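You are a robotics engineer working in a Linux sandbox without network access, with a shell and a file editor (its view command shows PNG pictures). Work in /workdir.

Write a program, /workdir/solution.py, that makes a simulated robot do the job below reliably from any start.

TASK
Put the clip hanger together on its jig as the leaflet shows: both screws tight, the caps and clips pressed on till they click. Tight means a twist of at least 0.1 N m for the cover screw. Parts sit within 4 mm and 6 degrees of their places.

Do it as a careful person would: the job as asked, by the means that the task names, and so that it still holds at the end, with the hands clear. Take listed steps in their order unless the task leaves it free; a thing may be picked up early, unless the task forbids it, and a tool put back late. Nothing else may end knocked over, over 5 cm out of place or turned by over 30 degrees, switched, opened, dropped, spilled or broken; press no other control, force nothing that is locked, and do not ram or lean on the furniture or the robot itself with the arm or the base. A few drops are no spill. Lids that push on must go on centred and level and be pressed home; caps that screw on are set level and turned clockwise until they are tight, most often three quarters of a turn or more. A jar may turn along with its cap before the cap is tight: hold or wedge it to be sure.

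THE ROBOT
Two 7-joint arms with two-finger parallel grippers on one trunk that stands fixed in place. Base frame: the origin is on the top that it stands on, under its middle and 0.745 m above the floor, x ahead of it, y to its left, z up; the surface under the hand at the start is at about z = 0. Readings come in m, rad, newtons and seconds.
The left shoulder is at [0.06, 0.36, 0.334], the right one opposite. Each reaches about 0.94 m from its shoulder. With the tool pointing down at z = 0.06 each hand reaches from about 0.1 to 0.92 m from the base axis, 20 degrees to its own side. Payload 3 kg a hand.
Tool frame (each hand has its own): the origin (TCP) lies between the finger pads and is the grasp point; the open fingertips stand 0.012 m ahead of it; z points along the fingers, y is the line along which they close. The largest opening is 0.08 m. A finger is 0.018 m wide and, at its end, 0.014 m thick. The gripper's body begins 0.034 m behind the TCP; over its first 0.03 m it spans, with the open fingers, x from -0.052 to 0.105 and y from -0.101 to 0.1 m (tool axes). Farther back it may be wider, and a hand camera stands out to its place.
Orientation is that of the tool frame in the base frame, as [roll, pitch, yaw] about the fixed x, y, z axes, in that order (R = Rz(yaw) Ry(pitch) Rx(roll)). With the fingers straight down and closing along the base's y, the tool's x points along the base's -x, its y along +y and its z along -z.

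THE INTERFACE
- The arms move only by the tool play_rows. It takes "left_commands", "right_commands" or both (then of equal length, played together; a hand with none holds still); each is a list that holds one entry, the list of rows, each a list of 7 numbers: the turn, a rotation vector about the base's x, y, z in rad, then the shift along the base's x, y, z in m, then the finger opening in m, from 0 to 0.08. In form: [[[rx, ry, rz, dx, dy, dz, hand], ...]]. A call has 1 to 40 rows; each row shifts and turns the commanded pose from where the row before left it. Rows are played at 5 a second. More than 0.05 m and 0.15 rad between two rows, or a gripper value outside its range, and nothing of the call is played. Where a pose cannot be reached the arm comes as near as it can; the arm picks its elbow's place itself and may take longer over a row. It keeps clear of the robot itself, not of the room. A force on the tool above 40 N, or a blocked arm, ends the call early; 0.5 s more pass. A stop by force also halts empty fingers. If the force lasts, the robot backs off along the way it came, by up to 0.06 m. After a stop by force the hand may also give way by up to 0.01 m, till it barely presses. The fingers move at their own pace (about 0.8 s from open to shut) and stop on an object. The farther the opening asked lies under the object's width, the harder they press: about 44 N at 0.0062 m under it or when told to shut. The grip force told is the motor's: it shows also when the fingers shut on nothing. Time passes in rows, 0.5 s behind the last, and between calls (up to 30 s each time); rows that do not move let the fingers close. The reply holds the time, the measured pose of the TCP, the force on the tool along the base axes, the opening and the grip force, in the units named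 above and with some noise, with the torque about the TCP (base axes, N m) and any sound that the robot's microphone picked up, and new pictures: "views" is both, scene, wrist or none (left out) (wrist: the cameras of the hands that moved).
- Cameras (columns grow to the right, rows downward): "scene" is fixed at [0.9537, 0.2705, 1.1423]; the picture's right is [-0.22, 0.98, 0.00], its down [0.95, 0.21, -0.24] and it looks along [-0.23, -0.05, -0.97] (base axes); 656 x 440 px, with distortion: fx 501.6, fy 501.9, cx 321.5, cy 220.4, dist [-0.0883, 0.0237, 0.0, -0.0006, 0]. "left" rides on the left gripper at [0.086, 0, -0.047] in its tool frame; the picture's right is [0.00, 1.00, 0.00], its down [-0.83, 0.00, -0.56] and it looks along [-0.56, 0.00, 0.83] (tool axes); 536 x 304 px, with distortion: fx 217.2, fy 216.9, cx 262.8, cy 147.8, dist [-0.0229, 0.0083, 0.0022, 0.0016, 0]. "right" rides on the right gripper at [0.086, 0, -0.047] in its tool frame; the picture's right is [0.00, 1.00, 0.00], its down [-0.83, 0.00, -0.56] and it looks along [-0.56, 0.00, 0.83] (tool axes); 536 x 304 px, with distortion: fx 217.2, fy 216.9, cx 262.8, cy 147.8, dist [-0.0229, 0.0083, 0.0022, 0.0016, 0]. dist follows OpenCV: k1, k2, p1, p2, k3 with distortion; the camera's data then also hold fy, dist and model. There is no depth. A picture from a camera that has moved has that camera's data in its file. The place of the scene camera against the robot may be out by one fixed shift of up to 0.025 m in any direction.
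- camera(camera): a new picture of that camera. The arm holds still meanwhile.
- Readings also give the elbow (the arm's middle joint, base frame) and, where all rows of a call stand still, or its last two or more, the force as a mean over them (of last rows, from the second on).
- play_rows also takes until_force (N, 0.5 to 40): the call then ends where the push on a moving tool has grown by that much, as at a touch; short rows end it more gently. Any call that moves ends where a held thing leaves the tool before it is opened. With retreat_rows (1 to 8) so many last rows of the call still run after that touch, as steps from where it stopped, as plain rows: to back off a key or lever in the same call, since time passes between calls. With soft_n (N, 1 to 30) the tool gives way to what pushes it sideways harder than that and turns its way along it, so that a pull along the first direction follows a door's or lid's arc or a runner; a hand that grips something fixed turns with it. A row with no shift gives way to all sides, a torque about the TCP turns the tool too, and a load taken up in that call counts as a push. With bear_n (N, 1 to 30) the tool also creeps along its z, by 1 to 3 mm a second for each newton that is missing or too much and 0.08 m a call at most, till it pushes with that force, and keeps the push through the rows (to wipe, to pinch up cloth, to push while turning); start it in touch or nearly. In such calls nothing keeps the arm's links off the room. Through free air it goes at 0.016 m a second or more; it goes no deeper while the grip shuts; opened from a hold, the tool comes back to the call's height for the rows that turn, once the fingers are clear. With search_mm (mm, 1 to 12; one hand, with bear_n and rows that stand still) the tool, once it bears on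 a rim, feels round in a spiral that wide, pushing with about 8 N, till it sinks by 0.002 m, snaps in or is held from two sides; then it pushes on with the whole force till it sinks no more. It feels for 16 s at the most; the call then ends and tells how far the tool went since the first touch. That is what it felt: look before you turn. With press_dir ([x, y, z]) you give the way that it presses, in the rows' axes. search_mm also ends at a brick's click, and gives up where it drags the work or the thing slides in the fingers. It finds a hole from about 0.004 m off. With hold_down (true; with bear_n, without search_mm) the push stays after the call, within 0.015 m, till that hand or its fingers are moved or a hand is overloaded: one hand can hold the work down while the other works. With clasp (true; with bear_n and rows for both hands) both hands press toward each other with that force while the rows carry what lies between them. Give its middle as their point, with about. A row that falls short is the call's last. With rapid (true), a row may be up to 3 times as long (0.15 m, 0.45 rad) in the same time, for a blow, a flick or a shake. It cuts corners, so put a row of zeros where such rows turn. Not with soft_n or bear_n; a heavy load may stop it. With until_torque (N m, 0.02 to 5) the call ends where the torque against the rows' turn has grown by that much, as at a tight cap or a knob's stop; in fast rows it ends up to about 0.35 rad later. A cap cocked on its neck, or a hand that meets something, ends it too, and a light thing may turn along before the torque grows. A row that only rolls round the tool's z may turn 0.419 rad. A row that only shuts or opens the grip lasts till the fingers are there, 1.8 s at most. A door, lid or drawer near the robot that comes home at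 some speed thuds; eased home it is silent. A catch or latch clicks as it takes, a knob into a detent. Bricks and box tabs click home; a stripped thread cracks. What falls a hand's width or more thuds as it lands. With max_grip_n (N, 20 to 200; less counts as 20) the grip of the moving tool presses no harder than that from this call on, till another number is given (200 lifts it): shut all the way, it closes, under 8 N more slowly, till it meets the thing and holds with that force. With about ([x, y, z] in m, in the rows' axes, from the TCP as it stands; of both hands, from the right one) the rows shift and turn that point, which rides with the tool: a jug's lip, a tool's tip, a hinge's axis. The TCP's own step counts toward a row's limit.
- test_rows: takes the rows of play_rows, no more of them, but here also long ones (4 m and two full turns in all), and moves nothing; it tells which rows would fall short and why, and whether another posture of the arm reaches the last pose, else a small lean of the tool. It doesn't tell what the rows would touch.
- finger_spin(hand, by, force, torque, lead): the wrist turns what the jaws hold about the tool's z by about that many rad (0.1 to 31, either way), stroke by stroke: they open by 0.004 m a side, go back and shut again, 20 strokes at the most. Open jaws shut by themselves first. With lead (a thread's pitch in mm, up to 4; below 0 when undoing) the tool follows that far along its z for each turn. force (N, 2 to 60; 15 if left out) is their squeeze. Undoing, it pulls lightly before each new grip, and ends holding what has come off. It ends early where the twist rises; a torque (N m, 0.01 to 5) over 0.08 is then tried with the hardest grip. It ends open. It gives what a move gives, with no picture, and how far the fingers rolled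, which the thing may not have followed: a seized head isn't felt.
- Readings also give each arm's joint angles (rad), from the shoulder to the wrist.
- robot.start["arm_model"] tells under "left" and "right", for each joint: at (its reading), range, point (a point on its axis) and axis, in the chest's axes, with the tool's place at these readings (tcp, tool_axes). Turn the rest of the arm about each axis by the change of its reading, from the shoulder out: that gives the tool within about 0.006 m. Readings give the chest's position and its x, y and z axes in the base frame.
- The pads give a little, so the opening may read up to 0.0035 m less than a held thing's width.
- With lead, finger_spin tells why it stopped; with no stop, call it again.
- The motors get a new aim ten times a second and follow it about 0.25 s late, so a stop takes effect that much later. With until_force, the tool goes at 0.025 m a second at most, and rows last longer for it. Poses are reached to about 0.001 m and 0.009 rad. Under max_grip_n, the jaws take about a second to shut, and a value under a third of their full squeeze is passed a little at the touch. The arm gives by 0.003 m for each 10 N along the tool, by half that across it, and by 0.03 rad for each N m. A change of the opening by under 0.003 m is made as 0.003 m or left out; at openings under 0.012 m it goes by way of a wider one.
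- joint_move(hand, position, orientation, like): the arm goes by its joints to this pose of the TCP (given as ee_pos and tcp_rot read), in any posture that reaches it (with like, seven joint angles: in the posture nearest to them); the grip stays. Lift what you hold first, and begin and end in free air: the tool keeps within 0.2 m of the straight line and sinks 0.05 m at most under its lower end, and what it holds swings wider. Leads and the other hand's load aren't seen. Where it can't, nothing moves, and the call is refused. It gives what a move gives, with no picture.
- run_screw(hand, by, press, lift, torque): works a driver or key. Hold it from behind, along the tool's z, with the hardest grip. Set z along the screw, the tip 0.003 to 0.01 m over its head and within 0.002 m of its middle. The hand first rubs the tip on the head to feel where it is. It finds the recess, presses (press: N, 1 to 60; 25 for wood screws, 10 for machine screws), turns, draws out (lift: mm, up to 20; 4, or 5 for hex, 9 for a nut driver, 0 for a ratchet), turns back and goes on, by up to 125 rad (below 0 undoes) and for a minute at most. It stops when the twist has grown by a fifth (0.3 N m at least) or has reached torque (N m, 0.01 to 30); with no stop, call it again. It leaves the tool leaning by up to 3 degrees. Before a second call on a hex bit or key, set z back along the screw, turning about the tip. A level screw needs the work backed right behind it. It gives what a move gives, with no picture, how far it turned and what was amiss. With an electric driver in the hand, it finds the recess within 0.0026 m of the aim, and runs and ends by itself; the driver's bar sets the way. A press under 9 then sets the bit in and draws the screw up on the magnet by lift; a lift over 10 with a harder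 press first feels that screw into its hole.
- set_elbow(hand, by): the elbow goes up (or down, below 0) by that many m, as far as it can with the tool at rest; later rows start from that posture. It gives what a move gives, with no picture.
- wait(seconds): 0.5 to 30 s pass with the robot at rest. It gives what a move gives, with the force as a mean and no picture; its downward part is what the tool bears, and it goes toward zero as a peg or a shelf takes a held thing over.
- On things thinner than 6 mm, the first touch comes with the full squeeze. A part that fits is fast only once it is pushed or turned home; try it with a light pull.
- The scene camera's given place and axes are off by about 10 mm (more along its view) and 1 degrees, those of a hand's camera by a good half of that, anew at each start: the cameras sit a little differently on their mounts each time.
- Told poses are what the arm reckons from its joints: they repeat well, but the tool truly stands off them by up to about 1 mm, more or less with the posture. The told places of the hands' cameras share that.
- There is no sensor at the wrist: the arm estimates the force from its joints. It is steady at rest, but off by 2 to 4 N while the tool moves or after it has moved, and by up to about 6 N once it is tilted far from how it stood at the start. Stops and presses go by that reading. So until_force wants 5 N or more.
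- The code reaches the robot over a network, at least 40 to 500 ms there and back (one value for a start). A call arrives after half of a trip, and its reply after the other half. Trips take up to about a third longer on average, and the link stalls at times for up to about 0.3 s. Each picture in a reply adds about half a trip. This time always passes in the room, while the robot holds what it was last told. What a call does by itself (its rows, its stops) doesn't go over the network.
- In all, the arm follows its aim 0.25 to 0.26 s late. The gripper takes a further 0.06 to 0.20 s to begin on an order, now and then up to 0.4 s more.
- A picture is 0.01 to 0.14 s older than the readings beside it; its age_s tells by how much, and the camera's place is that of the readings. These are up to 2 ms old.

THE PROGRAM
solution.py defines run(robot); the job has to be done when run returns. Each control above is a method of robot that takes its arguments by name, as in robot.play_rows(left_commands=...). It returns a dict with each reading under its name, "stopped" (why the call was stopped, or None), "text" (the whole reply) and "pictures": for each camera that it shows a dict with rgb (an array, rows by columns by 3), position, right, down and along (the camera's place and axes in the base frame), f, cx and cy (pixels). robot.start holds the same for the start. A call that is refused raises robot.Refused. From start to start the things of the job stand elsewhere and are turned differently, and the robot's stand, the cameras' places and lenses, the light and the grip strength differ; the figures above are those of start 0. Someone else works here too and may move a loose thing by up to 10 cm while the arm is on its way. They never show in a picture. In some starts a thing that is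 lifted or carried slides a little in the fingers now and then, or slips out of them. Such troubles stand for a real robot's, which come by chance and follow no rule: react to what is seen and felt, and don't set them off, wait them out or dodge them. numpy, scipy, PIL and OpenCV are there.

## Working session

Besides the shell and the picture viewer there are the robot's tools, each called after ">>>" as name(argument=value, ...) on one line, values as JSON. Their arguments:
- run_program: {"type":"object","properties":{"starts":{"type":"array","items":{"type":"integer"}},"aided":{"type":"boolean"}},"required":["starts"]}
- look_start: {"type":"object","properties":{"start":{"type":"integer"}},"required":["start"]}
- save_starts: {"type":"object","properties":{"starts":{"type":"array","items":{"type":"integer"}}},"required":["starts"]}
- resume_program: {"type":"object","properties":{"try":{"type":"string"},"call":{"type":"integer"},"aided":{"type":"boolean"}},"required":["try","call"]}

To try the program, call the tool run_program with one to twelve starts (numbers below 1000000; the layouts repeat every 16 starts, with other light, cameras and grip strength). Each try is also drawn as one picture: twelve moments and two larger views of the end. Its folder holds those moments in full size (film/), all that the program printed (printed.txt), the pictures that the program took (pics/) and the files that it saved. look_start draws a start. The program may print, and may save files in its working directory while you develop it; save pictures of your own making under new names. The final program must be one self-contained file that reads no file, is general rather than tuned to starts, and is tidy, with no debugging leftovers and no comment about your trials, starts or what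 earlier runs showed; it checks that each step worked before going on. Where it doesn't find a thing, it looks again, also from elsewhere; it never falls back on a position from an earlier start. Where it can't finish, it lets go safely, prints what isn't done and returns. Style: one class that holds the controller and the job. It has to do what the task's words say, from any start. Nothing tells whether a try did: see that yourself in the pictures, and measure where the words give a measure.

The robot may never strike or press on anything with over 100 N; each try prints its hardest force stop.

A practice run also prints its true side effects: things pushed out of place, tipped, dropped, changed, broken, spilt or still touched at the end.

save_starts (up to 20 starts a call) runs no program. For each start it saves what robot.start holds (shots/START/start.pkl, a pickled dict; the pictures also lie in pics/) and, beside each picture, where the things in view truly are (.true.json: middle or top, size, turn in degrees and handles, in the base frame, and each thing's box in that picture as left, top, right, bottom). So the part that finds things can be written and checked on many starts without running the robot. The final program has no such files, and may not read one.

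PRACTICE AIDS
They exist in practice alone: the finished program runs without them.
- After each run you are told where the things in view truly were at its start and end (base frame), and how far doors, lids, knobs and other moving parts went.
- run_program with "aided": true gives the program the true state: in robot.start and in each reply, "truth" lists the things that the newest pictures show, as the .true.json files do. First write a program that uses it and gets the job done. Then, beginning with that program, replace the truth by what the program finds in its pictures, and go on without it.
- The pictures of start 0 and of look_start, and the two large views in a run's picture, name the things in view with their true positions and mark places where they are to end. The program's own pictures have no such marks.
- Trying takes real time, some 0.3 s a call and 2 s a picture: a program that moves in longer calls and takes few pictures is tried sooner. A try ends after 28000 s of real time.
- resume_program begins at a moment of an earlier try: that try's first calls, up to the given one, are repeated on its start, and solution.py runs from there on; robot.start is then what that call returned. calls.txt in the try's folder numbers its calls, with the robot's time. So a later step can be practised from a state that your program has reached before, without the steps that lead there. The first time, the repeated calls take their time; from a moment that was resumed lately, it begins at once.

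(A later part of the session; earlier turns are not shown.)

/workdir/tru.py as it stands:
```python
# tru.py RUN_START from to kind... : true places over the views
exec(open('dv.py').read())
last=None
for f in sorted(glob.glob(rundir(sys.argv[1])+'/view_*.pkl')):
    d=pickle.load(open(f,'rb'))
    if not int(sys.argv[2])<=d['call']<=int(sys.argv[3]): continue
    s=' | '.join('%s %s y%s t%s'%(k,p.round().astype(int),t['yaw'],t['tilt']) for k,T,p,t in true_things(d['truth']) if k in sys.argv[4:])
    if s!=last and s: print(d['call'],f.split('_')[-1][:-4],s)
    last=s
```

```bash
cd /workdir && cat src/i_fit.py src/e_robot.py
```

```text
    # ------------------------------------------------------------ fitting parts

    def work(self):
        return [self.jig] + [thing for thing in self.things if thing.fitted]

    def part(self, kind):
        return next(thing for thing in self.work() if thing.kind == kind)

    def layer(self, view, thing, heights):
        """What fit needs to find those edges of a thing that nothing hides."""
        edges = carried(thing.pose, thing.model.edges)
        rays = unit(view.pose[:3, 3] - edges[:, :3])
        starts = edges[:, :3] + edges[:, 3:6] * 0.7 + (0, 0, 1.5)
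        points = starts[:, None] + rays[:, None] * np.arange(0, 70, 1.5)[:, None]
        free = np.all(self.height_at(heights, points) < points[..., 2], axis=1)
        return view, view.rgb @ TINTS.get(thing.kind, RED), thing.model.edges[free]

    def locate(self, view, things):
        """The move that takes these things from where they are noted to where the view shows them."""
        heights = self.heights(self.lying())
        layers = [(view, image, carried(inv(self.jig.pose) @ thing.pose, edges)) for thing in things
                  if thing.model.edges is not None for _, image, edges in [self.layer(view, thing, heights)] if len(edges)]
        pose, share = fit(layers, self.jig.pose, (2, 2, 1, 0.3, 0.3, 0.5), (4, 2.5, 1.5))
        return pose @ inv(self.jig.pose)

    def measure_held(self, hand, view):
        """Notes how a long part lies in the hand, in which it may have slid down and tipped."""
        held = self.held[hand]
        layers = [(view, image, carried(held.pose, edges))
                  for _, image, edges in layers_of(view, held.thing.kind, view.hand @ held.pose)]
        trials = [(0.55, held.pose)]
        for slides in ([(0, 0)], [(z, pitch) for z in (-2, -5, -8) for pitch in (-4, 0, 4)]):
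            for z, pitch in slides:
                for reaches in ((4, 2, 1.5), (7, 4, 2, 1.5)):
                    pose, share = fit(layers, view.hand @ shift(z=z) @ spin(y=pitch), (2, 1, 1.5, 0.5, 3, 1), reaches)
                    slide = norm(gap(np.eye(4), inv(view.hand) @ pose) / (1, 1, 4, 1, 2, 1))
                    pose = inv(view.hand) @ pose @ held.pose
                    if slide < 6 and apply(pose, held.thing.model.skin)[:, 2].max() > -TIP:
                        trials.append((share - 0.03 * slide, pose))
            if best_of(trials)[0] > 0.65:
                break
        _, held.pose = best_of(trials)
        held.thing.pose = view.hand @ held.pose

    def aim_at(self, hand, seat):
        """The hand's pose that puts its part on the seat, by a picture that shows both."""
        view = self.snap(hand)
        if self.held[hand].thing.model.size > 100:
            self.measure_held(hand, view)
        seen = self.locate(masked(view, [self.held[hand].thing], 2), self.work()) @ seat
        return frame(*seen[:2, 3], seat[2, 3], yaw_of(seen)) @ inv(self.held[hand].pose)

    def settle(self, hand, goal):
        """Comes down to the goal, always from the same side because the joints stick, and makes good what is amiss."""
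        out = unit(np.r_[goal[:2, 3] - self.shoulder(hand)[:2], 0])
        aside = np.r_[-3 * out[1], 3 * out[0], 10, 1.5 * out[:2], 2]
        target = goal
        for _ in range(2):
            self.play(hand, self.line(hand, self.aim[hand], nudge(target, aside))
                      + [nudge(target, share * aside) for share in (1, 0.6, 0.3, 0.1, 0, 0)])
            error = gap(self.hand(hand), goal)
            if norm(error[:2]) < 0.45 and norm(error[3:5]) < 0.4 and abs(error[5]) < 0.25:
                break
            target = nudge(self.aim[hand], error)

    def lower(self, hand, goal, beyond, force=7.0):
        """Goes straight down till it touches; returns how far the hand then is above the goal."""
        drop = self.hand(hand)[2, 3] - goal[2, 3] + beyond
        touched = self.move(hand, shift(z=-drop) @ self.aim[hand], 1.2, until_force=force)
        height = self.hand(hand)[2, 3] - goal[2, 3]
        if touched:
            self.ease(hand)
        return height

    def feel(self, hand, goal, reach=3.0, force=10.0):
        """Feels round for the way down; returns how far the hand then is above the goal."""
        self.play(hand, [self.aim[hand]] * 2, bear_n=force, search_mm=reach, press_dir=[0, 0, -1])
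        self.aim[hand] = self.hand(hand)
        return self.hand(hand)[2, 3] - goal[2, 3]

    def insert(self, hand, seat, depth):
        """Lowers the held part onto its seat, whose guides it meets that far above; returns whether it is there.

        A screw that misses its hole may have tipped in the fingers, so it gets no second try in the same grip.
        """
        held = self.held[hand]
        for _ in range(1 if held.thing.kind == "screw" else 3):
            if not self.carry(hand, shift(z=depth + 25) @ seat @ inv(held.pose)):
                return False
            goal = self.aim_at(hand, seat)
            self.move(hand, shift(z=depth + 6) @ goal)
            goal = self.aim_at(hand, seat)
            self.settle(hand, shift(z=depth + 3) @ goal)
            height = self.lower(hand, goal, 4)
            if height > 2 and not self.clicked:
                height = self.feel(hand, goal)
            astray = drift(apply(held.pose, held.thing.model.skin), self.hand(hand), goal)
            if self.clicked or height < max(depth / 3, 2.5) and astray < 6:
                return True
            self.move(hand, shift(z=depth + 6) @ goal, 5)
        return False

    def press(self, hand, slant):
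        """Pushes down ever harder, and toward the hook by the share slant of that, till it clicks."""
        rest, start, total = self.force(hand) * (1, 1, 0), self.hand(hand), np.zeros(3)
        for _ in range(24):
            force = self.force(hand) - rest
            step = np.r_[(force[:2] + slant * max(force[2], 0) * self.jig.pose[:2, 1]) / 8, -1.2]
            if self.clicked or norm(self.force(hand)) > 37:
                break
            if self.play(hand, [shift(*step) @ self.aim[hand]] * 2):
                return self.ease(hand)
            total += step
        self.move(hand, shift(*-total) @ shift(z=gap(start, self.hand(hand))[2]) @ self.aim[hand], 3)
        self.aim[hand] = self.hand(hand)

    def review(self, hand, point):
        """Looks at this point of the work and notes where its parts lie now; returns the view."""
        x, y, z = apply(inv(self.jig.pose), point)
        view, = self.look_on_jig(hand, x / 2, y / 2, 170, z=z)
        view.pose = inv(self.locate(view, [self.jig])) @ view.pose
        heights = self.heights(self.lying())
        for thing in self.work()[1:]:
            if thing.model.edges is not None:
                layer = self.layer(view, thing, heights)
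                if len(layer[2]) > max(len(thing.model.edges) / 3, 12):
                    thing.pose, _ = fit([layer], thing.pose, LEVEL, (4, 2.5, 1.5))
        return view

    def check(self, hand, thing, seat):
        """Looks whether the part lies on its seat."""
        thing.pose, thing.fitted = seat, True
        view = self.review(hand, apply(seat, thing.model.middle))
        pose, share = fit([self.layer(view, thing, self.heights(self.lying()))], thing.pose, LEVEL, (4, 2.5, 1.5))
        thing.fitted = share > (0.4 if thing.kind == "bar" else 0.55) and drift(thing.model.skin, pose, seat) < 4.5
        return thing.fitted

    def touch(self, hand, point, opening):
        """Lowers the fingertips onto what stands up to 10 mm above the point; returns how high that is."""
        goal = frame(*point, self.bearing(hand, shift(*point))) @ shift(z=TIP)
        self.park(OTHER[hand])
        self.travel(hand, shift(z=22) @ goal, opening)
        self.settle(hand, shift(z=13) @ goal)
        return self.lower(hand, goal, 3, 6)

    def straddle(self, hand, top, opening=20):
        """Takes the closed fingers from the top of a screw's head, at this height, to its two sides."""
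        self.move(hand, shift(z=3) @ self.aim[hand])
        self.set_fingers(hand, opening)
        self.move(hand, shift(z=top + TIP - 3.2 - self.aim[hand][2, 3]) @ self.aim[hand], 2)

    def lift_off(self, hand):
        self.set_fingers(hand, 20)
        self.move(hand, shift(z=12) @ self.aim[hand], 6)

    def pluck(self, hand, thing, top):
        """Lifts out a screw that has not found its thread."""
        self.straddle(hand, top - 3, 28)
        self.set_fingers(hand, 0)
        if self.width(hand) > 3:
            self.note_held(hand, thing, shift(z=-TIP - 9) @ LYING, LYING)

    def run_down(self, hand, thing, seat):
        """Turns the screw that is set in its hole till its head is on the cover; returns whether it is."""
        self.let_go(hand, 6)
        point = (*seat[:2, 3], self.part("cover").pose[2, 3] + 5)
        thing.pose, thing.fitted = seat, True
        cover = self.touch(hand, point, 22)
        self.lift_off(hand)
        heads = [np.inf] * 2
        while True:
            head = self.touch(hand, point, 0) - cover
            if cover > 2.5 or not 4.5 < head < min(9.65, heads[-2] - 0.7):
                break
            heads.append(head)
            self.straddle(hand, point[2] + cover + head)
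            self.call("finger_spin", hand=hand, by=min(2 * np.pi * (head - 3.5), 19), force=20, torque=0.08, lead=1)
            self.aim[hand] = self.hand(hand)
            self.lift_off(hand)
            self.unwind(hand)
        if cover < 2.5 and 5 <= head < 8 and len(heads) > 2:
            raise RuntimeError("a screw does not run down")
        if 8 <= head < 14:
            self.pluck(hand, thing, point[2] + cover + head)
        self.move(hand, shift(z=15) @ self.aim[hand], 6)
        thing.fitted = cover < 2.5 and 3 < head < 5
        thing.pose = shift(*point) @ (shift(z=-11) if thing.fitted else LYING)
        return thing.fitted

    def tighten(self, hand, screw):
        """Turns a screw that is run down, with the hardest grip, till it has twice resisted from the start of a stroke."""
        point, firm = apply(screw.pose, (0, 0, 11)), 0
        for _ in range(3):
            self.straddle(hand, point[2] + self.touch(hand, point, 0))
            start = self.aim[hand]
            for _ in range(4):
                self.move(hand, start @ spin(z=50))
                self.set_fingers(hand, 0)
                gripped = abs(self.width(hand) - 10) < 2.5
                if gripped:
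                    firm += "torque" in str(self.move(hand, start @ spin(z=15), until_torque=0.13))
                    self.move(hand, start @ spin(z=-60), until_torque=0.35)
                self.set_fingers(hand, 20)
                if firm >= 2 or not gripped:
                    break
            self.lift_off(hand)
            if firm >= 2:
                return
        raise RuntimeError("a screw did not get tight")

    def leave(self, hand, thing, seat):
        """Lets go of a part that only has to lie on its seat; returns whether it does."""
        self.let_go(hand, 6)
        return self.check(hand, thing, seat)

    def press_top(self, hand, kind, pose):
        """Presses with the closed fingertips on a cap or a clip that lies so."""
        self.touch(hand, apply(pose, (0, 1, 14) if kind == "clip" else (0, 0, 15.5)), 0)
        self.press(hand, 0.15 * (kind == "clip"))
        self.move(hand, shift(z=20) @ self.aim[hand], 6)

    def snap_on(self, hand, thing, seat):
        """Presses the held part on, with the fingertips if the grip won't do; returns whether it clicked home."""
        with suppress(InterruptedError):
            self.press(hand, 0.3 * (thing.kind == "clip"))
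            self.let_go(hand, 6)
        if not self.clicked and self.check(hand, thing, seat):
            self.press_top(hand, thing.kind, seat)
        if self.clicked:
            self.check(hand, thing, shift(z=-2) @ seat)
        thing.fitted = self.clicked
        return thing.fitted

    def is_home(self, cap):
        """Presses on a cap once more; returns whether nothing clicked or popped."""
        self.heard = ""
        self.press_top(self.nearest(cap.pose), "cap", cap.pose)
        return not self.heard


class Assembler:
    """The controller and the job.

    A hand's pose is that of its upright frame: the origin is the grasp point, z points back along the fingers,
    y is the closing line and the camera is on the side of -x.
    """

    def __init__(self, robot):
        self.robot = robot
        self.reply = robot.start
        self.arms = robot.start["arm_model"]
        self.chest = 1000 * np.array(robot.start["chest position"])
        self.aim = {hand: self.hand(hand) for hand in HANDS}
        self.opening = dict.fromkeys(HANDS, WIDE)
        self.mount = {camera: np.eye(4) for camera in HANDS + ("scene",)}
        self.cast = {camera: cast_of(picture["rgb"].astype(np.float32))
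                     for camera, picture in robot.start["pictures"].items()}
        self.held = dict.fromkeys(HANDS)
        self.things = [self.thing("base", shift(*self.shoulder(hand)[:2])) for hand in HANDS]
        self.ceiling = 275.0
        self.jig = None
        self.flipped = False
        self.heard = ""
        self.misses = []

    # ------------------------------------------------------------ readings

    def call(self, control, **arguments):
        self.reply = getattr(self.robot, control)(**arguments)
        self.heard += str(self.reply.get("heard") or "")
        return self.reply

    @property
    def clicked(self):
        return "snap" in self.heard or "click" in self.heard

    def hand(self, hand):
        pose = shift(*1000 * np.array(self.reply[hand + "_ee_pos"]))
        pose[:3, :3] = Rotation.from_euler("xyz", self.reply[hand + "_tcp_rot"]).as_matrix()
        return pose @ DOWN

    def width(self, hand):
        return 1000 * self.reply[hand + "_gripper_width"]

    def force(self, hand):
        return np.array(self.reply[hand + "_contact_force"])

    def view(self, camera, picture):
        told = shift(*1000 * np.array(picture["position"]))
        told[:3, :3] = Rotation.from_matrix(np.c_[picture["right"], picture["down"], picture["along"]]).as_matrix()
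        view = SimpleNamespace(
            camera=camera, rgb=picture["rgb"].astype(np.float32), told=told, pose=told @ self.mount[camera],
            matrix=np.array([[picture["f"], 0, picture["cx"]], [0, picture.get("fy", picture["f"]), picture["cy"]],
                             [0, 0, 1]]),
            lens=np.array(picture.get("dist", np.zeros(5)), float), cast=self.cast[camera],
            clear=np.pad(np.ones(np.array(picture["rgb"].shape[:2]) - 4, np.float32), 2))
        view.maps = colours(view.rgb, view.cast)
        if camera in HANDS:
            view.hand, view.width = self.hand(camera), self.width(camera)
            self.mask_fingers(view, 0.5 if self.mount[camera][:3, 3].any() else 7.0)
        return view

    @staticmethod
    def mask_fingers(view, margin):
        half = view.width / 2
        for side in (-1, 1):
            for levels in (((-TIP, 0, 14.5, 9), (9, 0, 15.5, 9.5)), ((9, 6, 15.5, 9.5), (34, 14, 30, 11))):
                corners = [(sx * (depth + margin), side * (half + y), z - margin)
                           for z, inner, outer, depth in levels for y in (inner - margin, outer + margin)
                           for sx in (-1, 1)]
                cv2.fillConvexPoly(view.clear, shadow(view, apply(view.hand, corners)), 0)

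    def snap(self, hand):
        """A picture from the hand's camera, with the arm at rest."""
        self.play(hand, [self.aim[hand]] * 2, views="wrist")
        return self.view(hand, self.reply["pictures"][hand])

    # ------------------------------------------------------------ the arms

    def shoulder(self, hand):
        return self.chest + 1000 * np.array(self.arms[hand]["point"][0])

    def side(self, hand):
        """The way round that the arm's first joint turns: the arms are mirror images."""
        return self.arms[hand]["axis"][0][2]

    def distance(self, hand, pose):
        return norm(pose[:2, 3] - self.shoulder(hand)[:2])

    def nearest(self, pose):
        return min(HANDS, key=lambda hand: self.distance(hand, pose))

    def bearing(self, hand, pose):
        """The direction from the shoulder to the pose."""
        x, y, _ = pose[:3, 3] - self.shoulder(hand)
        return np.degrees(np.arctan2(y, x))

    def twist(self, hand, pose):
        """The hand's yaw, counted the way round that its wrist can go."""
        middle = self.bearing(hand, pose) + self.side(hand) * (185 if self.flipped else 45)
        return middle + wrap(yaw_of(pose) - middle)

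    def links(self, hand, angles):
        """The hand's pose and the joints' points and axes at these joint angles."""
        arm = self.arms[hand]
        pose, points, axes = shift(*self.chest), [], []
        for point, axis, angle in zip(1000 * np.array(arm["point"]), unit(np.array(arm["axis"])), angles - arm["at"]):
            points.append(apply(pose, point))
            axes.append(pose[:3, :3] @ axis)
            joint = spin(*np.degrees(angle) * axis)
            joint[:3, 3] = point - joint[:3, :3] @ point
            pose = pose @ joint
        tool = shift(*1000 * np.array(arm["tcp"]))
        tool[:3, :3] = np.array(arm["tool_axes"]).T
        return pose @ tool @ DOWN, np.array(points), np.array(axes)

    def posture(self, hand, pose):
        """The joint angles with the elbow up and the hand at the pose, or None if that is hard on the arm."""
        room = norm(apply(pose, BODY)[:, :2] - self.shoulder(hand)[:2], axis=1).min()
        if room < 97 or self.distance(OTHER[hand], pose) < 260 or self.flipped and self.distance(hand, pose) > 300:
            return None
        bearing = self.bearing(hand, pose)
        first, last = np.radians((bearing, bearing - self.twist(hand, pose))) * self.side(hand)
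        if self.flipped:
            angles, free = np.array([first, 0.35, 0.1, 2.8, -2.7, 0.1, last + 2.45]), [0, 1, 2, 3, 5, 6]
        else:
            angles, free = np.array([first, 0.7, 0, 1.8, 0, 0.8, last]), [0, 1, 3, 4, 5, 6]
        for _ in range(16):
            now, points, axes = self.links(hand, angles)
            turn = cv2.Rodrigues(pose[:3, :3] @ now[:3, :3].T)[0].ravel()
            error = np.r_[(pose[:3, 3] - now[:3, 3]) / 300, turn]
            if norm(error) < 0.002:
                low, high = np.array(self.arms[hand]["range"]).T
                easy = angles[3] > 0.62 and (self.flipped or abs(angles[4]) < (1.7 if angles[5] > 0.3 else 1.3))
                return angles if easy and np.all(np.minimum(angles - low, high - angles) > JOINT_MARGINS) else None
            jacobian = np.c_[np.cross(axes, now[:3, 3] - points) / 300, axes].T[:, free]
            step = jacobian.T @ np.linalg.solve(jacobian @ jacobian.T + 1e-4 * np.eye(6), error)
            angles[free] += step * min(1, 0.5 / np.abs(step).max())
        return None

    def line(self, hand, start, end, stride=25.0):
        """Poses from start to end, a row apart, turning the way round that the wrist can go."""
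        ends = np.array([np.r_[pose[:3, 3], turn_of(pose @ spin(z=-yaw_of(pose)))[:2], self.twist(hand, pose)]
                         for pose in (start, end)])
        span = ends[1] - ends[0]
        count = int(max(norm(span[:3]) / stride, (norm(span[3:5]) + abs(span[5])) / 8)) + 1
        return [shift(x, y, z) @ spin(a, b) @ spin(z=yaw)
                for x, y, z, a, b, yaw in np.linspace(*ends, count + 1)[1:]]

    def play(self, hand, poses, opening=None, **options):
        """Runs the hand through the poses; returns why it was stopped, or None."""
        if opening is not None:
            self.opening[hand] = float(np.clip(opening, 0, WIDE))
        for first in range(0, len(poses), 40):
            track = [self.aim[hand]] + poses[first:first + 40]
            steps = [gap(a, b) for a, b in zip(track, track[1:])]
            rows = [[*map(float, np.radians(step[3:])), *map(float, step[:3] / 1000), self.opening[hand] / 1000]
                    for step in steps]
            reply = self.call("play_rows", **{hand + "_commands": [rows]}, **options)
            short = any(key.startswith(hand + " hand out of reach") for key in reply)
            astray = np.abs(gap(track[-1], self.hand(hand))).max() > 1.8
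            self.aim[hand] = self.hand(hand) if reply["stopped"] or astray else track[-1]
            self.check_hold(hand)
            if reply["stopped"] or short:
                return reply["stopped"] or "out of reach"
        return None

    def move(self, hand, pose, stride=25.0, **options):
        return self.play(hand, self.line(hand, self.aim[hand], pose, stride), **options)

    def move_joints(self, hand, angles):
        tool = self.links(hand, angles)[0] @ DOWN
        self.call("joint_move", hand=hand, position=(tool[:3, 3] / 1000).tolist(), like=angles.tolist(),
                  orientation=Rotation.from_matrix(tool[:3, :3]).as_euler("xyz").tolist())
        self.aim[hand] = self.hand(hand)

    def raise_elbow(self, hand):
        if abs(self.reply[hand + "_joint angles"][2]) > 0.15:
            self.call("set_elbow", hand=hand, by=0.3)

    def unwind(self, hand):
        """Rolls the hand back from wherever the wrist has spun it."""
        roll = np.degrees(self.reply[hand + "_joint angles"][6]) * self.side(hand)
        angles = np.linspace(0, roll, int(abs(roll) / 8) + 2)[1:]
        self.play(hand, [self.aim[hand] @ spin(z=angle) for angle in angles])
```

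```bash
cd /workdir && cat src/f_plan.py && sed -n 95,241p src/b_models.py
```

```text
    # ------------------------------------------------------------ keeping clear

    @staticmethod
    def thing(kind, pose):
        return SimpleNamespace(kind=kind, pose=pose, model=MODELS[kind], fitted=False, failures=0)

    @staticmethod
    def heights(things):
        """A map of how high the things stand, one mm to a cell."""
        prisms = [apply(thing.pose, prism) for thing in things for prism in thing.model.prisms]
        heights = np.zeros((2000, 1400), np.float32)
        for prism in sorted(prisms, key=lambda prism: prism[:, 2].max()):
            hull = cv2.convexHull(np.int32(16 * (prism[:, :2] - CORNER)))
            cv2.fillConvexPoly(heights, hull, prism[:, 2].max(), shift=4)
        return heights

    def lying(self, without=None):
        """The known things that are in no hand."""
        apart = [held.thing for held in self.held.values() if held] + [without]
        return [thing for thing in self.things if not any(thing is other for other in apart)]

    def relief(self, without=None, caution=1):
        """The height of all that lies about, widened by 2, 7 and 12 mm, or not at all if caution is 0."""
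        heights = np.maximum(self.heights(self.lying(without)), self.ceiling)
        return {margin: cv2.dilate(heights, np.ones((2 * margin * caution + 1,) * 2)) for margin in (2, 7, 12)}

    @staticmethod
    def height_at(heights, points):
        column, row = np.clip(np.round(points[..., :2] - CORNER).astype(int), 0, (1399, 1999)).T
        return heights[row, column].T

    def depth(self, heights, points, floor=0.0):
        """How far the deepest of the points lies in the relief; below zero, how far it is above it.

        A flipped hand comes in low, so it may reach under the side of the leaning leaflet.
        """
        for thing in self.things if self.flipped else ():
            if thing.kind == "leaflet":
                x, y, z = apply(inv(thing.pose), points).T
                points = points[(np.abs(np.abs(x) - 210) > 20) | (y > 170) | (z < 20) | (z > 1.73 * y - 50)]
        return (np.maximum(self.height_at(heights, points), floor) - points[:, 2]).max()

    @staticmethod
    def fingers(opening):
        return np.array([(x, side * (opening / 2 + y), z) for side in (-1, 1) for x in np.linspace(-9, 9, 5)
                         for y, z in ((0, -TIP), (5, -TIP), (10, -TIP), (14, -TIP), (16, 9), (22, 17), (28, 25))])

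    def bulk(self, hand, angles):
        """Points on the gripper's body and the arm at these joint angles."""
        pose, joints, axes = self.links(hand, angles)
        back = axes[4] * np.sign(axes[4] @ (joints[3] - joints[4]))
        inward = axes[5] * self.side(hand)
        balls = [(apply(pose, (0, 0, 207)), 55), (joints[4], 75)]
        balls += [(joints[3] + aside * axes[3], 72) for aside in (-70, 0, 70)]
        balls += [(centre, 75) for centre in np.linspace(joints[1], joints[2], 12)]
        balls += [(joints[4] + along * back + aside * inward, radius + along / 15) for along in range(0, 331, 30)
                  for aside, radius in ((0, 62), (np.interp(along, (120, 270), (82, 10)), 54))]
        points = np.vstack([centre + radius * BALL for centre, radius in balls])
        return np.vstack([apply(pose, BODY), points[norm(points[:, :2] - joints[0, :2], axis=1) > 120]])

    def is_clear(self, hand, pose, relief, margin=4.0):
        angles = self.posture(hand, pose)
        return angles is not None and self.depth(relief[7], self.bulk(hand, angles)) < -margin

    def hoist(self, hand, pose, low, floor, relief):
        """The pose, raised till the arm and the low points on the hand are clear, and the cost of its posture."""
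        pose = shift(z=max(self.depth(relief[12], apply(pose, low), floor) + 8, 0)) @ pose
        for _ in range(8):
            angles = self.posture(hand, pose)
            depth = self.depth(relief[12], apply(pose, BODY) if angles is None else self.bulk(hand, angles))
            if depth < -6 or pose[2, 3] > 400:
                break
            pose = shift(z=min(depth + 10, 60)) @ pose
        return pose, 50 * (angles is None) + 200 * (depth > 0)

    def way(self, hand, stops, relief):
        """The poses of the lowest clear way through the stops, and its cost."""
        flat = stops[:1] + [pose for a, b in zip(stops, stops[1:]) for pose in self.line(hand, a, b)]
        held = self.held[hand]
        low = self.fingers(self.opening[hand])
        if held:
            low = np.vstack([low, apply(held.pose, held.thing.model.skin)])
        floor = 0 if len(flat) < 5 else 20 if held else 45
        heights = [self.hoist(hand, pose, low, floor, relief)[0][2, 3] for pose in flat]
        poses, costs = zip(*(self.hoist(hand, shift(z=height - pose[2, 3]) @ pose, low, floor, relief)
                             for pose, height in zip(flat, ndimage.maximum_filter1d(heights, 3))))
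        lift = sum(raised[2, 3] - pose[2, 3] for raised, pose in zip(poses, flat))
        corners = [stops[0], *poses, stops[-1]]
        return (len(flat) + sum(costs) + lift / (20 if held else 100),
                [pose for a, b in zip(corners, corners[1:]) for pose in self.line(hand, a, b, 40)])

    def travel(self, hand, goal, opening=None):
        """Takes the hand to the goal, over or round everything known; returns why it was stopped, or None.

        The elbow sinks as the hand turns, so it is raised again after each part of the turn.
        """
        if opening is not None:
            self.opening[hand] = opening
        if self.flipped:
            return self.move(hand, goal)
        self.raise_elbow(hand)
        start, relief = self.aim[hand], self.relief()
        cost, poses = self.way(hand, [start, goal], relief)
        direct = self.line(hand, start, goal)
        if cost > 2 * len(direct) + 15:
            for radius in (120, 240):
                for x, y in arc(0, 0, radius, range(0, 360, 60)):
                    other = self.way(hand, [start, shift(x, y) @ direct[len(direct) // 2], goal], relief)
                    cost, poses = min((cost, poses), other, key=lambda way: way[0])
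        turned = np.cumsum([norm(gap(a, b)[3:]) for a, b in zip([start] + poses, poses)])
        legs = turned // (turned[-1] / (turned[-1] // 65 + 1) + 0.01)
        for leg in np.unique(legs):
            stopped = self.play(hand, [pose for pose, own in zip(poses, legs) if own == leg])
            if stopped:
                return stopped
            self.raise_elbow(hand)
        return None

    def viewpoint(self, hand, point, distance, yaw, pitch=20.0):
        """A clear pose from which the hand's camera looks at the point, as near to the wish as can be."""
        relief = self.relief()
        changes = sorted((abs(turn) / 45 + abs(tip) / 12 + farther / 30, turn, tip, farther)
                         for turn in range(-180, 180, 30) for tip in range(-50, 21, 10) for farther in range(0, 241, 30))
        for _, turn, tip, farther in changes:
            pose = shift(*point) @ spin(z=yaw + turn) @ spin(y=pitch + tip) @ shift(*-LENS - SIGHT * (distance + farther))
            if self.depth(relief[12], apply(pose, self.fingers(self.opening[hand])), 15) < -8:
                if self.is_clear(hand, pose, relief, 10):
                    return pose
        return None
    holds += grip(1.5, 0, 0.5, range(0, 360, 10), 15, 0, 6, (0,), (-7, 7), 8, LYING)
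    holds += righting(UPENDED, LYING, 6, ROUND, 5.6)
    return model([(disc(0, 0, 4.4), 0, 2), (disc(0, 0, 5.6), 2, 11), (disc(0, 0, 11), 11, 15)], None, holds, turn=1)


def arm_model(side):
    def sided(outline):
        return outline if side > 0 else mirrored(outline)

    root = sided([(9, -18), (55, -20), (60, 16), (9, 18)])
    limb = sided([(55, -20), (165, -75), (182, -72), (184, -54), (60, 16)])
    outline = sided([(9, -18), (55, -20), (165, -75), (182, -72), (184, -54), (60, 16), (9, 18)])
    outward = 90 + 90 * side
    return model([(root, 0, 14), (limb, 0, 14), (disc(side * STUD[0], STUD[1], 6), 14, 33)],
                 np.vstack([rim(outline, 14, trim=5), bore(side * 24, 0, 11.5, 14, 20), bore(side * 46, 0, 5.7, 14)]),
                 grip(side * 35, -1, 4, [outward], 36, 3) + grip(side * 35, -1, 4, [outward + 180], 36, 3, 2)
                 + [each for x, y, width, cost in ((85, -17, 33, 1), (115, -32, 31, 1), (150, -51, 29, 2))
                    for each in grip(side * x, y, 3, [-side * 28, 180 - side * 28], width, 6.5, cost)]
                 + grip(side * STUD[0], STUD[1], 16, ROUND, 6, 2, 5), ["wood", "brass"], [root, limb], (1, 13))


def hook_model():
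    block = box(0, 0, 16.1, 32.4)
    path = [(0, 19), (0, 44), (4, 51.9)] + arc(0, 77.8, 23.8, np.linspace(-50, 205, 14))
    wire = [strip(a, b, 3.6) for a, b in zip(path, path[1:])]
    return model([(block, 0, 14)] + [(piece, 5.8, 9.4) for piece in wire],
                 np.vstack([rim(block, 14, 2.5, 2.5), bore(0, 0, 6.3, 14)]),
                 grip(0, 16, 3, [-90], 16, 4) + grip(0, 5, 3, [-90, 90], 16, 7, 1) + grip(0, 32, 2, [-90, 90], 3.6, 3, 4)
                 + grip(0, 0, 10, [0, 180], 32.4, 0, 5),
                 ["brass", "wire"], [block] + wire, (6, 7), rods=[((*a, 7.6), (*b, 7.6), 1.8) for a, b in zip(path, path[1:])])


def bar_model():
    """A grip suits the bar's assembly if it leaves a ridge in sight of the hand's camera."""
    holds = grip(0, -28, 2, [0, 180], 14, 3)
    for x, yaw, cost in ((-25, 0, 0.5), (25, 180, 0.5), (-50, 0, 0.9), (50, 180, 0.9)):
        holds += grip(x, -28, 2, [yaw], 14, 3, cost) + grip(x, -28, 2, [yaw + 180], 14, 3, cost + 0.5)
    holds += [each for x in (-85, 85, -118, 118) for each in grip(x, -28, 2, [0, 180], 14, 3, abs(x) / 20)]
    half = [(137, -35), (177, -7), (177, 10), (160, 10), (130, -21)]
    pieces = [box(0, -28, 270, 14), half, mirrored(half)]
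    return model([(piece, 0, 12) for piece in pieces] + [(box(x, -28, 4, 13), 12, 15) for x in RIDGES],
                 np.vstack([rim(half + mirrored(half), 12, 6, 5)]),
                 holds, ["brown"], pieces, (1, 11),
                 rods=[((x, -34, 13.2), (x, -22, 13.2), 2.1) for x in RIDGES])


def cap_model():
    """A toppled cap is righted, or else carried as it lies to where there is room for that."""
    holds = grip(0, 0, 5, ROUND, 16, 3) + grip(0, 0, 5, range(0, 360, 10), 16, 0, 5, (0,), (-6, 6))
    for rest, yaws in ((tipped(90, 8), [0]), (UPENDED, ROUND)):
        holds += righting(rest, np.eye(4), 5, yaws, 16)
        for yaw in ROUND:
            aslant = yaw % 90 > 0
            holds += grip(0, 0, 4, [yaw], 16 + 3 * aslant, 3, MAKESHIFT + aslant, (0, -15, 15), (0, -5, 5), 4, rest)
    return model([(disc(0, 0, 16), 0, 13), (disc(0, 0, 12.8), 13, 15.5)],
                 bore(0, 0, 12.8, 15, 24) * [1, 1, 1, -1, -1, 1, 1, 1, 1], holds, ["brass"], [disc(0, 0, 16)], (3, 11), 1)


def clip_model():
    """A clip on its back is tipped onto its side, and one on its side is righted; else it is carried as it lies."""
    top = box(0, -10, 24, 61.5)
    holds = grip(0, -10, 5, [0, 180], 61.5, 3) + grip(0, -10, 4, [90, -90], 24, 4, 1)
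    holds += grip(0, -10, 4, [90, -90], 24, 0, 4, skews=list(product((-50, -40, -25, 25, 40, 50), (0, -7, 7))))
    holds += [each for y in (-36, -24, 4, 16) for each in grip(0, y, 5, [90, -90], 24, 5, MAKESHIFT)]
    for side in CLIP_SIDES:
        on_back, inward = tipped(180, 6.5) @ inv(tipped(90, 12)) @ side, shift(y=5.9)
        holds += righting(side, shift(y=10), 8, [0], 61.5)
        holds += righting(on_back @ inward, side @ inward, 4.5, [0], 49.8, (48, -30))
        for yaws, width in (([90, -90], 14), ([0, 180], 61.5)):
            holds += grip(0, 0, 10, yaws, width, 7, MAKESHIFT, (0, -15, 15), rest=side)
    for y, yaws, width in ((-5.9, [0, 180], 49.8), (-12, [90, -90], 24), (-26, [90, -90], 24), (17, [90, -90], 24)):
        holds += grip(0, y, 4.5, yaws, width, 4, MAKESHIFT, (0, -15, 15, -30, 30), rest=CLIP_BACK)
    return model([(top, 0, 14)], rim(top, 14, 3, 2.5), holds, (), [top], (0, 14))


LYING_AXIS = 4.3
LYING = tipped(74, LYING_AXIS)
PROPPED = tipped(29, 7.6)
UPENDED = tipped(180, 7.5)
CLIP_SIDES = [tipped(90, 12) @ spin(z=yaw) @ shift(y=10) for yaw in (0, 180)]
CLIP_BACK = tipped(180, 6.5) @ shift(y=10)
CLIP_JAW = box(0, -24.6, 24, 32.4)
CLIP_BELLY = np.vstack([rim(CLIP_JAW, 0.5, 3, 2.5), rim(box(0, 7.7, 24, 2.7), 1.6, 2, 2)]
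                       + [edge for edge in rim(box(0, -10, 24, 61.5), 11.3, 3) if edge[1] > -4])
CLIP_PROFILE = box(-10, 12.65, 61.5, 2.7), box(-26, 1.85, 29.6, 2.7), box(-9.8, 6, 2.7, 11), box(7.7, 6.6, 2.7, 10)
ROUND = range(0, 360, 30)
MAKESHIFT = 9
STUD = 166.0, -59.8
RIDGES = -100, -70, 70, 100
PLATE_TOP = 12.0
PLATE = box(0, 0, 390, 200)
BLOCKS = ([(box(x, y, 24, 6), PLATE_TOP, 16.4) for x in (-35, 35) for y in (-22, 22)]
          + [(box(x, 0, 6, 24), PLATE_TOP, 16.4) for x in (-60, 60)]
          + [(box(x, -55, 40, 40), PLATE_TOP, 16.2) for x in (-160, 160)] + [(box(0, 78, 64, 8), PLATE_TOP, 21.8)])
GUIDES = [(side * x, y) for side in (-1, 1) for x, y in ((5.5, 38), (131, -21), (115, -57))]
BOLTS = [(side * 180, y) for side in (-1, 1) for y in (85, 20)]
FITTINGS = (BLOCKS + [(disc(x, y, 7), PLATE_TOP, 31) for x, y in GUIDES]
            + [(disc(x, y, 15), PLATE_TOP, 14) for x, y in BOLTS])
BOARD_BLOCKS = [(box(-35, 103.5, 60, 8), 8, 18), (box(-35, -83, 20, 84), 8, 17),
                (box(40, 47, 38, 10), 8, 18), (box(40, 117, 38, 10), 8, 18)]
FLAT = box(0, 0, 110, 34)
MODELS = {
    "jig": model([(PLATE, 0, PLATE_TOP)] + FITTINGS, np.vstack([rim(outline, z, trim=2.0) for outline, _, z in BLOCKS]),
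                 (), ["wood"], [outline for outline, _, _ in BLOCKS], (14, 16)),
    "blocks": model(FITTINGS),
    "plate": model([(PLATE, 0, PLATE_TOP)], None, (), ["green"], [PLATE], (8, PLATE_TOP), 180),
    "board": model([(box(0, 0, 140, 295), 0, 8)] + BOARD_BLOCKS,
                   np.vstack([rim(outline, z) for outline, _, z in BOARD_BLOCKS[:2]]), (), ["wood", "brass"],
                   [box(0, 0, 140, 295)], (2, 8), 180),
    "leaflet": model([(box(0, y, 430, 9), 0, min(272, 20 + 1.73 * y)) for y in range(-4, 165, 8)]
                     + [(box(0, 180, 430, 40), 0, 10)]),
    "screwdriver": model([(disc(0, 0, 95), 0, 40), (disc(0, 0, 60), 0, 108)], None, (), ["red"],
                         [disc(0, 0, 34)], (75, 95), 1),
    "base": model([(box(-65, 0, 180, 200), 0, 35), (disc(0, 0, 160), 0, 50), (disc(0, 0, 140), 0, 700)]),
    "yoke": model([(FLAT, 0, 4), (disc(0, 0, 5.5), 4, 15.5)] + [(disc(x, 0, 10), 4, 18) for x in (-24, 24)]
                  + [(disc(x, 0, 4.5), 4, 23) for x in (-46, 46)],
                  np.vstack([rim(FLAT, 4, trim=4)] + [bore(x, 0, 5.1, 18) for x in (-24, 24)]),
                  grip(0, 0, 0.5, [0, 180], 34, 1.2)
                  + [each for x in (-24, 24) for each in grip(x, 0, 6, [-30, 0, 30, 150, 180, 210], 10, 4, 1)],
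                  ["brass"], [FLAT], (1, 4), 180),
    "hook": hook_model(),
    "right arm": arm_model(1),
    "left arm": arm_model(-1),
    "cover": model([(FLAT, 0, 5)],
                   np.vstack([rim(FLAT, 5, trim=4)] + [bore(side * x, 0, diameter, 5) for side in (-1, 1)
                                                       for x, diameter in ((24, 6.6), (46, 5.8))]),
                   grip(0, 0, 0.5, [0, 180], 34, 1.5)
                   + [each for x in (-20, 20, -40, 40) for each in grip(x, 0, 0.5, [0, 180], 34, 2.5, 1 + abs(x) / 20)]
                   + [each for x, roll in product((0, -25, 25, -48, 48), (-18, -12, -6, 6, 12, 18))
                      for each in grip(x, 0, 2.2 - 0.3 * abs(roll), [0, 180], 34, 1.5, 5 + abs(x) / 40, (0, 20),
                                       base=spin(x=roll))],
                   ["brass"], [FLAT], (1, 4), 180),
    "screw": screw_model(),
    "bar": bar_model(),
    "cap": cap_model(),
    "clip": clip_model()}

PANELS = ([(-94, 35), (30, 15), (44, 64), (-80, 84)], box(126.5, 49, 115, 58),
          [(-197, 216), (-114, 202), (-105, 235), (-187, 248)], [(-196, 32), (-115, 18), (-106, 49), (-188, 64)],
          box(-100, 120, 200, 46), [(5, 120), (87, 106), (96, 139), (14, 152)], box(0, 204, 200, 41),
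          [(106, 120), (187, 106), (197, 139), (115, 152)], [(106, 207), (188, 193), (197, 226), (115, 239)])
PARTS = ["cover", "yoke", "right arm", "left arm", "bar", "hook", "cap", "cap", "clip", "clip", "screw", "screw"]
SURE = {"clip": 0.66, "screw": 0.5, "hook": 0.4, "cap": 0.5}
NEAR = {"bar": 220, "left arm": 160, "right arm": 160, "screw": 100, "cap": 110, "clip": 120}
ACROSS = {"clip": 0, "bar": 90}
LEVEL = 5, 5, 0.01, 0.01, 0.01, 5
FREE = 5, 5, 5, 8, 8, 5
```

```bash
cd /workdir && cat x_u.py x_dev.py x_r.py x_e.py; cat an.py | head -40
```

```text
LIMIT=1500; trace('walk_round')
_ins=Assembler.insert; _dropped=set(); _rng=np.random.default_rng()
def _insert(self,hand,seat,depth):
    kind=self.held[hand].thing.kind; key=(kind,sum(t.kind==kind and t.fitted for t in self.things))
    if key in(('clip',0),('clip',1),('screw',1)) and key not in _dropped:
        _dropped.add(key); goal=seat@inv(self.held[hand].pose)
        way=self.way(hand,[self.aim[hand],shift(z=depth+25)@goal],self.relief())[1]
        near=[p for p in way if norm(gap(p,goal)[:2])<130]; pose=near[_rng.integers(len(near))]
        if kind=='clip' and _rng.random()<.5:
            lean=shift(z=20)@pose@spin(y=_rng.uniform(20,35))
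            if self.is_clear(hand,lean,self.relief()): pose=lean
        self.carry(hand,pose); L('DROP',kind,P(pose)); self.set_fingers(hand,self.held[hand].width+14)
    return _ins(self,hand,seat,depth)
Assembler.insert=_insert
_sv=Assembler.survey
def _survey(self,decoys=()):
    self.surveys=getattr(self,'surveys',0)+1
    if self.surveys>3: raise RuntimeError('survey limit')
    return _sv(self,decoys)
Assembler.survey=_survey
import time as _time
def has(a,k,n=1): return sum(t.kind==k and t.fitted for t in a.things)>=n
for _x in('touch','run_down','snap_on','survey','ferry','tighten','is_home'): trace(_x)
_fp=Assembler.fit_part; _ts=Assembler.tighten_screws; _pr=Assembler.prepare; _times=[]
def _done(self,name):
    self.done=getattr(self,'done',[])+[name]; save(self,name); _times.append('%s %d/%d'%(name,_calls[0],self.reply['time_s']))
def _fit_part(self,kind,side,depth):
    name=kind.replace(' ','')+{0:'',1:'1',-1:'2'}[side*(' ' not in kind)]
    if name not in self.done: L('STEP',name); _fp(self,kind,side,depth); _done(self,name)
def _tighten(self):
    if 'tight' not in self.done: L('STEP tight'); _ts(self); _done(self,'tight')
_sc=Assembler.secure_caps
def _secure(self):
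    self.nsec=getattr(self,'nsec',0)+1; name='secure2' if 'clip2' in self.done and self.nsec>1 else 'secure1'
    if name not in self.done and not(name=='secure1' and 'clip1' in self.done): L('STEP',name); _sc(self); _done(self,name)
Assembler.secure_caps=_secure
def _prepare(self):
    if 'prep' not in getattr(self,'done',[]): _pr(self); _done(self,'prep')
Assembler.fit_part=_fit_part; Assembler.tighten_screws=_tighten; Assembler.prepare=_prepare
def _guard(name):
    f=getattr(Assembler,name)
    def w(self,*x,**k):
        if _calls[0]>LIMIT and not getattr(self,'over',0): self.over=1; raise RuntimeError('call limit')
        return f(self,*x,**k)
    setattr(Assembler,name,w)
LIMIT=1200; _guard('inspect'); _guard('survey')
def run(robot):
    a=restore(robot) if _STATE else Assembler(robot); t0=_time.time(); a.nsec=0; a.heard=''
    try: a.assemble()
    except Exception as e: L(_tb.format_exc()); print(_tb.format_exc()[-400:])
    L('END',' '.join(_times)); print(_times[-1:],_calls[0],'calls %.0fs real'%(_time.time()-t0))
_restore=restore
def restore(robot):
    a=_restore(robot); a.aim={h:a.hand(h) for h in HANDS}; a.opening={h:a.width(h) for h in HANDS}
    kind,pose=EDIT; t=min(a.loose(kind),key=lambda t:norm(t.pose[:3,3]-pose[:3,3])); t.pose=pose
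    return a
_d=_done
def _done(self,name):
    _d(self,name)
    if name==STOP: raise RuntimeError('test over')
EDIT='cover',frame(609,-66,0,-27); STOP='cover'
import sys,re,glob
for d in sorted(glob.glob('/workdir/runs/%03d_*'%int(sys.argv[1]))):
    if len(sys.argv)>2 and d.split('start')[1] not in sys.argv[2:]: continue
    o=[]; n=0; low=999
    for l in open(d+'/log.txt'):
        m=re.match(r'\s+#(\d+) \d+s (\w+)',l)
        if m:
            n=int(m[1]); w=m[2]
            for p,t in(('left the tool','SLIP'),('leant','LEANT'),('blocked','BLOCKED'),('force on the tool (was|rose|exceeded|went)|over 40|above 40','FORCE'),('stretched','STRETCH'),('joint . at its end','JOINT'),('meet the','MEET'),('thud','THUD'),('crack','CRACK')):
                if re.search(p,l) and w!='raiseelbow': o.append('%s@%d'%(t,n))
            if 'snap' in l and 'heard' in l: o.append('snap%s'%re.search(r'F \[.*?(\S+)\]',l)[1])
            continue
        if l.startswith('STEP'): o.append('|'+l.split()[1][:5].replace('screw','s')+l.strip()[-1]*l.strip()[-1].isdigit()+'@%d'%n)
        elif l.startswith('inspect') and '-> []' in l: o.append('unseen@%d'%n)
        elif re.match('(pick|insert|check|run_down|snap_on) ',l) and '-> False' in l: o.append('no%s@%d'%(l.split()[0],n))
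        elif l.startswith('find_again'): o.append('again')
        elif l.startswith('survey') and o: o.append('survey')
        elif l.startswith('ferry'): o.append('f')
        elif l.startswith('feel'): o.append('~%.0f'%float(l.split('-> ')[1].split()[0]))
        elif l.startswith('lower') and l.split(' -> ')[0].split()[-1]=='4': 
            h=float(l.split('-> ')[1].split()[0]); o.append('v%.0f'%h) if abs(h)>1.5 else 0
    s=' '.join(o)
    print(d.split('start')[1],n,s[:int(__import__('os').environ.get('W',520))])
```

```bash
cd /workdir && W=2000 python3 an.py 78 355 | cut -c1-2000 | sed 's/.*|bar/|bar/' ; grep -n "STEP clip\|DROP" runs/078_start355/log.txt; cat ls.sh
```

```text
|bar@663 |cap11@688 v4 ~-1 snap21. |cap22@718 f v3 ~-1 snap28. |secur1@775 |clip11@832 v2 nosnap_on@935 v14 ~7 v8 ~6 v6 ~5 noinsert@986 f v11 ~4 v5 ~4 v4 ~4 noinsert@1044 f v5 ~4 v4 ~4 v4 ~4 noinsert@1095 f v5 ~4 v4 ~3 nocheck@1164 nosnap_on@1164 nopick@1176 nopick@1194 nopick@1206 nopick@1216 survey nopick@1270 nopick@1281 nopick@1297 unseen@1302
882:DROP screw (661.6 152.4 81.2 y-60.1 t29.0)
1366:STEP clip1
1401:DROP clip (728.7 287.9 101.4 y42.6 t28.0)
#!/bin/bash
# ls.sh RUN_START from to : one short token per call
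d=$(ls -d /workdir/runs/$(printf %03d ${1%_*})_start${1#*_})
python3 - $d/log.txt $2 $3 <<'P'
import sys,re
o=[];last=None
for l in open(sys.argv[1]):
    l=re.sub(r"'stops so far[^}]*|\{'the (left|right) tool went.*",'',l).replace('{}','')
    m=re.match(r'\s+#(\d+) \d+s (\w+) (\w) .*?\((\S+) (\S+) (\S+) y(\S+) t(\S+)\) w(\S+) F \[.*?\](?: q\S+)?(.*)',l)
    if not m or not int(sys.argv[2])<=int(m[1])<=int(sys.argv[3]): continue
    if m[2] in('travel','raiseelbow','settle','ease','setfingers','aimat','liftoff','straddle','park') and not re.search('blocked|left the|above',m[10]): continue
    k=m[2]+m[3]; t='%d,%d,%.1f/%d/%d'%tuple(float(m[i]) for i in range(4,9))+('!'+re.sub(r'row \d+ \(\w+ hand\): ','',m[10]).strip()[:22] if m[10].strip() else '')
    if k==last:
        if m[2] in('survey','press','tighten','calibrate'): continue
        o.append(t)
    else: o.append('| #%s %s %s'%(m[1],k,t))
    last=k
print(' '.join(o))
P
```

```bash
cd /workdir && for s in 352 353 354 356 357 358 359 360 361 362 363; do W=2000 python3 an.py 78 $s | sed 's/|yoke.*|s1/|s1/' | cut -c1-330; done
```

```text
352 1031 |s1@316 f |s2@412 f f v6 ~-0 |tight@562 |bar@618 v8 ~-2 |cap11@658 snap28. |cap22@689 snap25. |secur1@733 |clip11@791 f v9 ~1 snap12. |clip22@853 f v8 ~2 snap15. |secur2@974
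353 855 |s1@320 f |s2@421 f f |tight@562 |bar@606 v15 ~-2 |cap11@651 snap25. |cap22@687 v4 ~-0 snap21. |secur1@720 |clip11@773 v2 snap2. ~1 |clip22@833 unseen@855
354 878 |s1@327 f v7 ~3 noinsert@383 f v6 ~1 |s2@466 f f v6 ~1 |tight@607 |bar@661 v20 ~9 v18 ~-1 |cap11@715 snap15. |cap22@758 v4 ~-0 snap20. |secur1@793 |clip11@848 unseen@878
356 970 |s1@383 f |s2@480 f v4 ~-1 norun_down@604 f f |tight@699 |bar@774 f |cap11@824 snap20. |cap22@855 v4 ~-1 snap20. |secur1@892 |clip11@952 unseen@970
357 881 |s1@321 f |s2@414 f f f |tight@565 |bar@621 |cap11@660 f v5 ~-0 snap19. |cap22@718 f snap18. |secur1@778 |clip11@837 f unseen@881
358 869 |s1@299 f |s2@398 nopick@411 f f |tight@559 |bar@610 v18 ~-1 |cap11@649 v5 ~-0 snap25. |cap22@684 f v4 ~-0 snap28. |secur1@748 |clip11@803 THUD@818 v2 snap17. |clip22@863 unseen@869
359 1013 |s1@318 f |s2@416 f f f |tight@576 |bar@636 v21 ~8 v19 ~-1 |cap11@688 snap15. |cap22@718 snap22. |secur1@753 |clip11@806 v3 ~2 snap23. |clip22@864 SLIP@886 f v2 snap16. |secur2@957
360 649 |s1@343 f |s2@431 f nopick@496 nopick@511 nopick@539 nopick@562 survey unseen@649
361 772 |s1@337 |s2@404 f |tight@520 |bar@581 |cap11@611 snap12. |cap22@636 f v5 ~-0 snap29. |secur1@699 |clip11@746 unseen@772
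362 463 |s1@313 f v6 ~-0 |s2@411 f unseen@463
363 915 |s1@323 f |s2@415 |tight@504 |bar@553 f nocheck@611 |cap11@637 snap17. |cap22@679 nopick@692 f v4 ~-1 snap18. |secur1@747 |clip11@807 f snap23. |clip22@878 f unseen@915
```

```bash
cd /workdir && sed -n 1401,1560p runs/078_start355/log.txt | grep -v "^ " | cut -c1-170 | head -60; python3 tru.py 78_355 850 1000 clip | cut -c1-200 | head -30
```

```text
DROP clip (728.7 287.9 101.4 y42.6 t28.0)
seek [v110] clip [590.8 600.1   7. ] 60 clip(589.9 610.1 0.0 y5.0 t0.0) True -> (590.6 609.6 0.0 y5.0 t0.0) 
measure clip(589.9 610.1 0.0 y5.0 t0.0) (590.6 609.6 0.0 y5.0 t0.0) [v110] -> [0.99 (591.2 609.8 0.0 y3.6 t0.0)] err [ 1.8 -0.1  0. ] yaw -0.4 tilt 0
measure clip(589.9 610.1 0.0 y5.0 t0.0) (589.9 610.1 0.0 y5.0 t0.0) [v110] -> [0.99 (591.2 609.8 0.0 y3.6 t0.0)] err [ 1.8 -0.1  0. ] yaw -0.4 tilt 0
inspect left clip(591.2 609.8 0.0 y3.6 t0.0) -> [v110] 
measure clip(591.2 609.8 0.0 y3.6 t0.0) (591.2 609.8 0.0 y3.6 t0.0) [v110 v111] -> [0.94 (591.2 609.9 0.0 y3.6 t0.0)] err [ 1.8 -0.1  0. ] yaw -0.4 tilt 0
pick left clip(591.2 609.9 0.0 y3.6 t0.0) {spot=(0.0 -10.0 5.0 y0.0 t0.0) pose=(0.0 -10.0 17.0 y0.0 t0.0) rest=(0.0 0.0 0.0 y0.0 t0.0) opening=75.50 cost=0.57} [v110] -> 
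take clip [(753.5 252.8 32.0 y89.9 t0.0)] -> [left (753.5 252.8 32.0 y89.9 t0.0)] 
aim_at left (753.5 252.8 32.0 y89.9 t0.0) -> (763.4 252.6 49.9 y90.0 t0.0) 
aim_at left (753.5 252.8 32.0 y89.9 t0.0) -> (763.4 252.2 49.9 y89.9 t0.0) 
lower left (763.4 252.2 49.9 y89.9 t0.0) 4 -> 1.80 
insert left (753.5 252.8 32.0 y89.9 t0.0) 10 -> True 
check left clip(751.6 252.6 32.0 y87.2 t0.0) (753.5 252.8 32.0 y89.9 t0.0) -> True clip[-0.3  1.8 -0.   0.   0.  -2.6]
lower left (752.5 252.8 58.0 y-8.8 t0.0) 3 6 -> 3.70 
touch left [752.5 252.8  46. ] 0 -> 3.70 
snap_on left clip(751.6 252.6 32.0 y87.2 t0.0) (753.5 252.8 32.0 y89.9 t0.0) -> False 
seek [v115] clip [761.6 252.1  39. ] 60 clip(751.6 252.6 32.0 y87.2 t0.0) True -> None 
measure clip(751.6 252.6 32.0 y87.2 t0.0) (751.6 252.6 32.0 y87.2 t0.0) [v115] -> [1.00 (752.5 250.3 35.6 y90.3 t9.6)] err [-0.5 -2.3  0.9] yaw -0.7 tilt 10
inspect left clip(772.3 250.3 32.5 y-89.7 t9.6) -> [v115] 
measure clip(772.3 250.3 32.5 y-89.7 t9.6) (772.3 250.3 32.5 y-89.7 t9.6) [v115 v116] -> [0.92 (772.1 249.8 31.9 y-89.3 t9.1)] err [-0.8 -2.8  0.2] yaw 179.7 tilt 10
pick left clip(772.1 249.8 31.9 y-89.3 t9.1) {spot=(0.0 -10.0 5.0 y0.0 t0.0) pose=(0.0 -10.0 17.0 y0.0 t0.0) rest=(0.0 0.0 0.0 y0.0 t0.0) opening=75.50 cost=0.57} [v115] 
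take clip [(752.4 254.2 32.0 y90.2 t0.0)] -> [left (752.4 254.2 32.0 y90.2 t0.0)] 
aim_at left (752.4 254.2 32.0 y90.2 t0.0) -> (761.6 256.1 47.5 y90.4 t0.0) 
aim_at left (752.4 254.2 32.0 y90.2 t0.0) -> (761.6 253.7 47.5 y90.0 t0.0) 
857 inspect clip [705 246  34] y-91.0 t151 | clip [590 600   7] y4.0 t0
870 aimat clip [705 246  34] y-91.0 t151 | clip [764 252  75] y90.0 t0
872 aimat clip [705 246  34] y-91.0 t151 | clip [763 251  56] y90.0 t0
907 review clip [701 235  34] y-84.0 t151 | clip [763 253  40] y91.0 t10
940 inspect clip [702 235  34] y-85.0 t152 | clip [764 253  40] y91.0 t10
954 aimat clip [734 211  19] y-25.0 t180 | clip [762 255  72] y-91.0 t4
956 aimat clip [734 211  19] y-25.0 t180 | clip [761 256  54] y-90.0 t5
966 aimat clip [735 211  19] y-26.0 t180 | clip [763 256  72] y-90.0 t4
968 aimat clip [735 211  19] y-26.0 t180 | clip [761 257  54] y-89.0 t4
978 aimat clip [735 211  19] y-26.0 t180 | clip [762 256  72] y-91.0 t4
980 aimat clip [735 211  19] y-26.0 t180 | clip [762 258  54] y-90.0 t4
999 inspect clip [735 211  19] y-26.0 t180 | clip [616 291  19] y-91.0 t0
```

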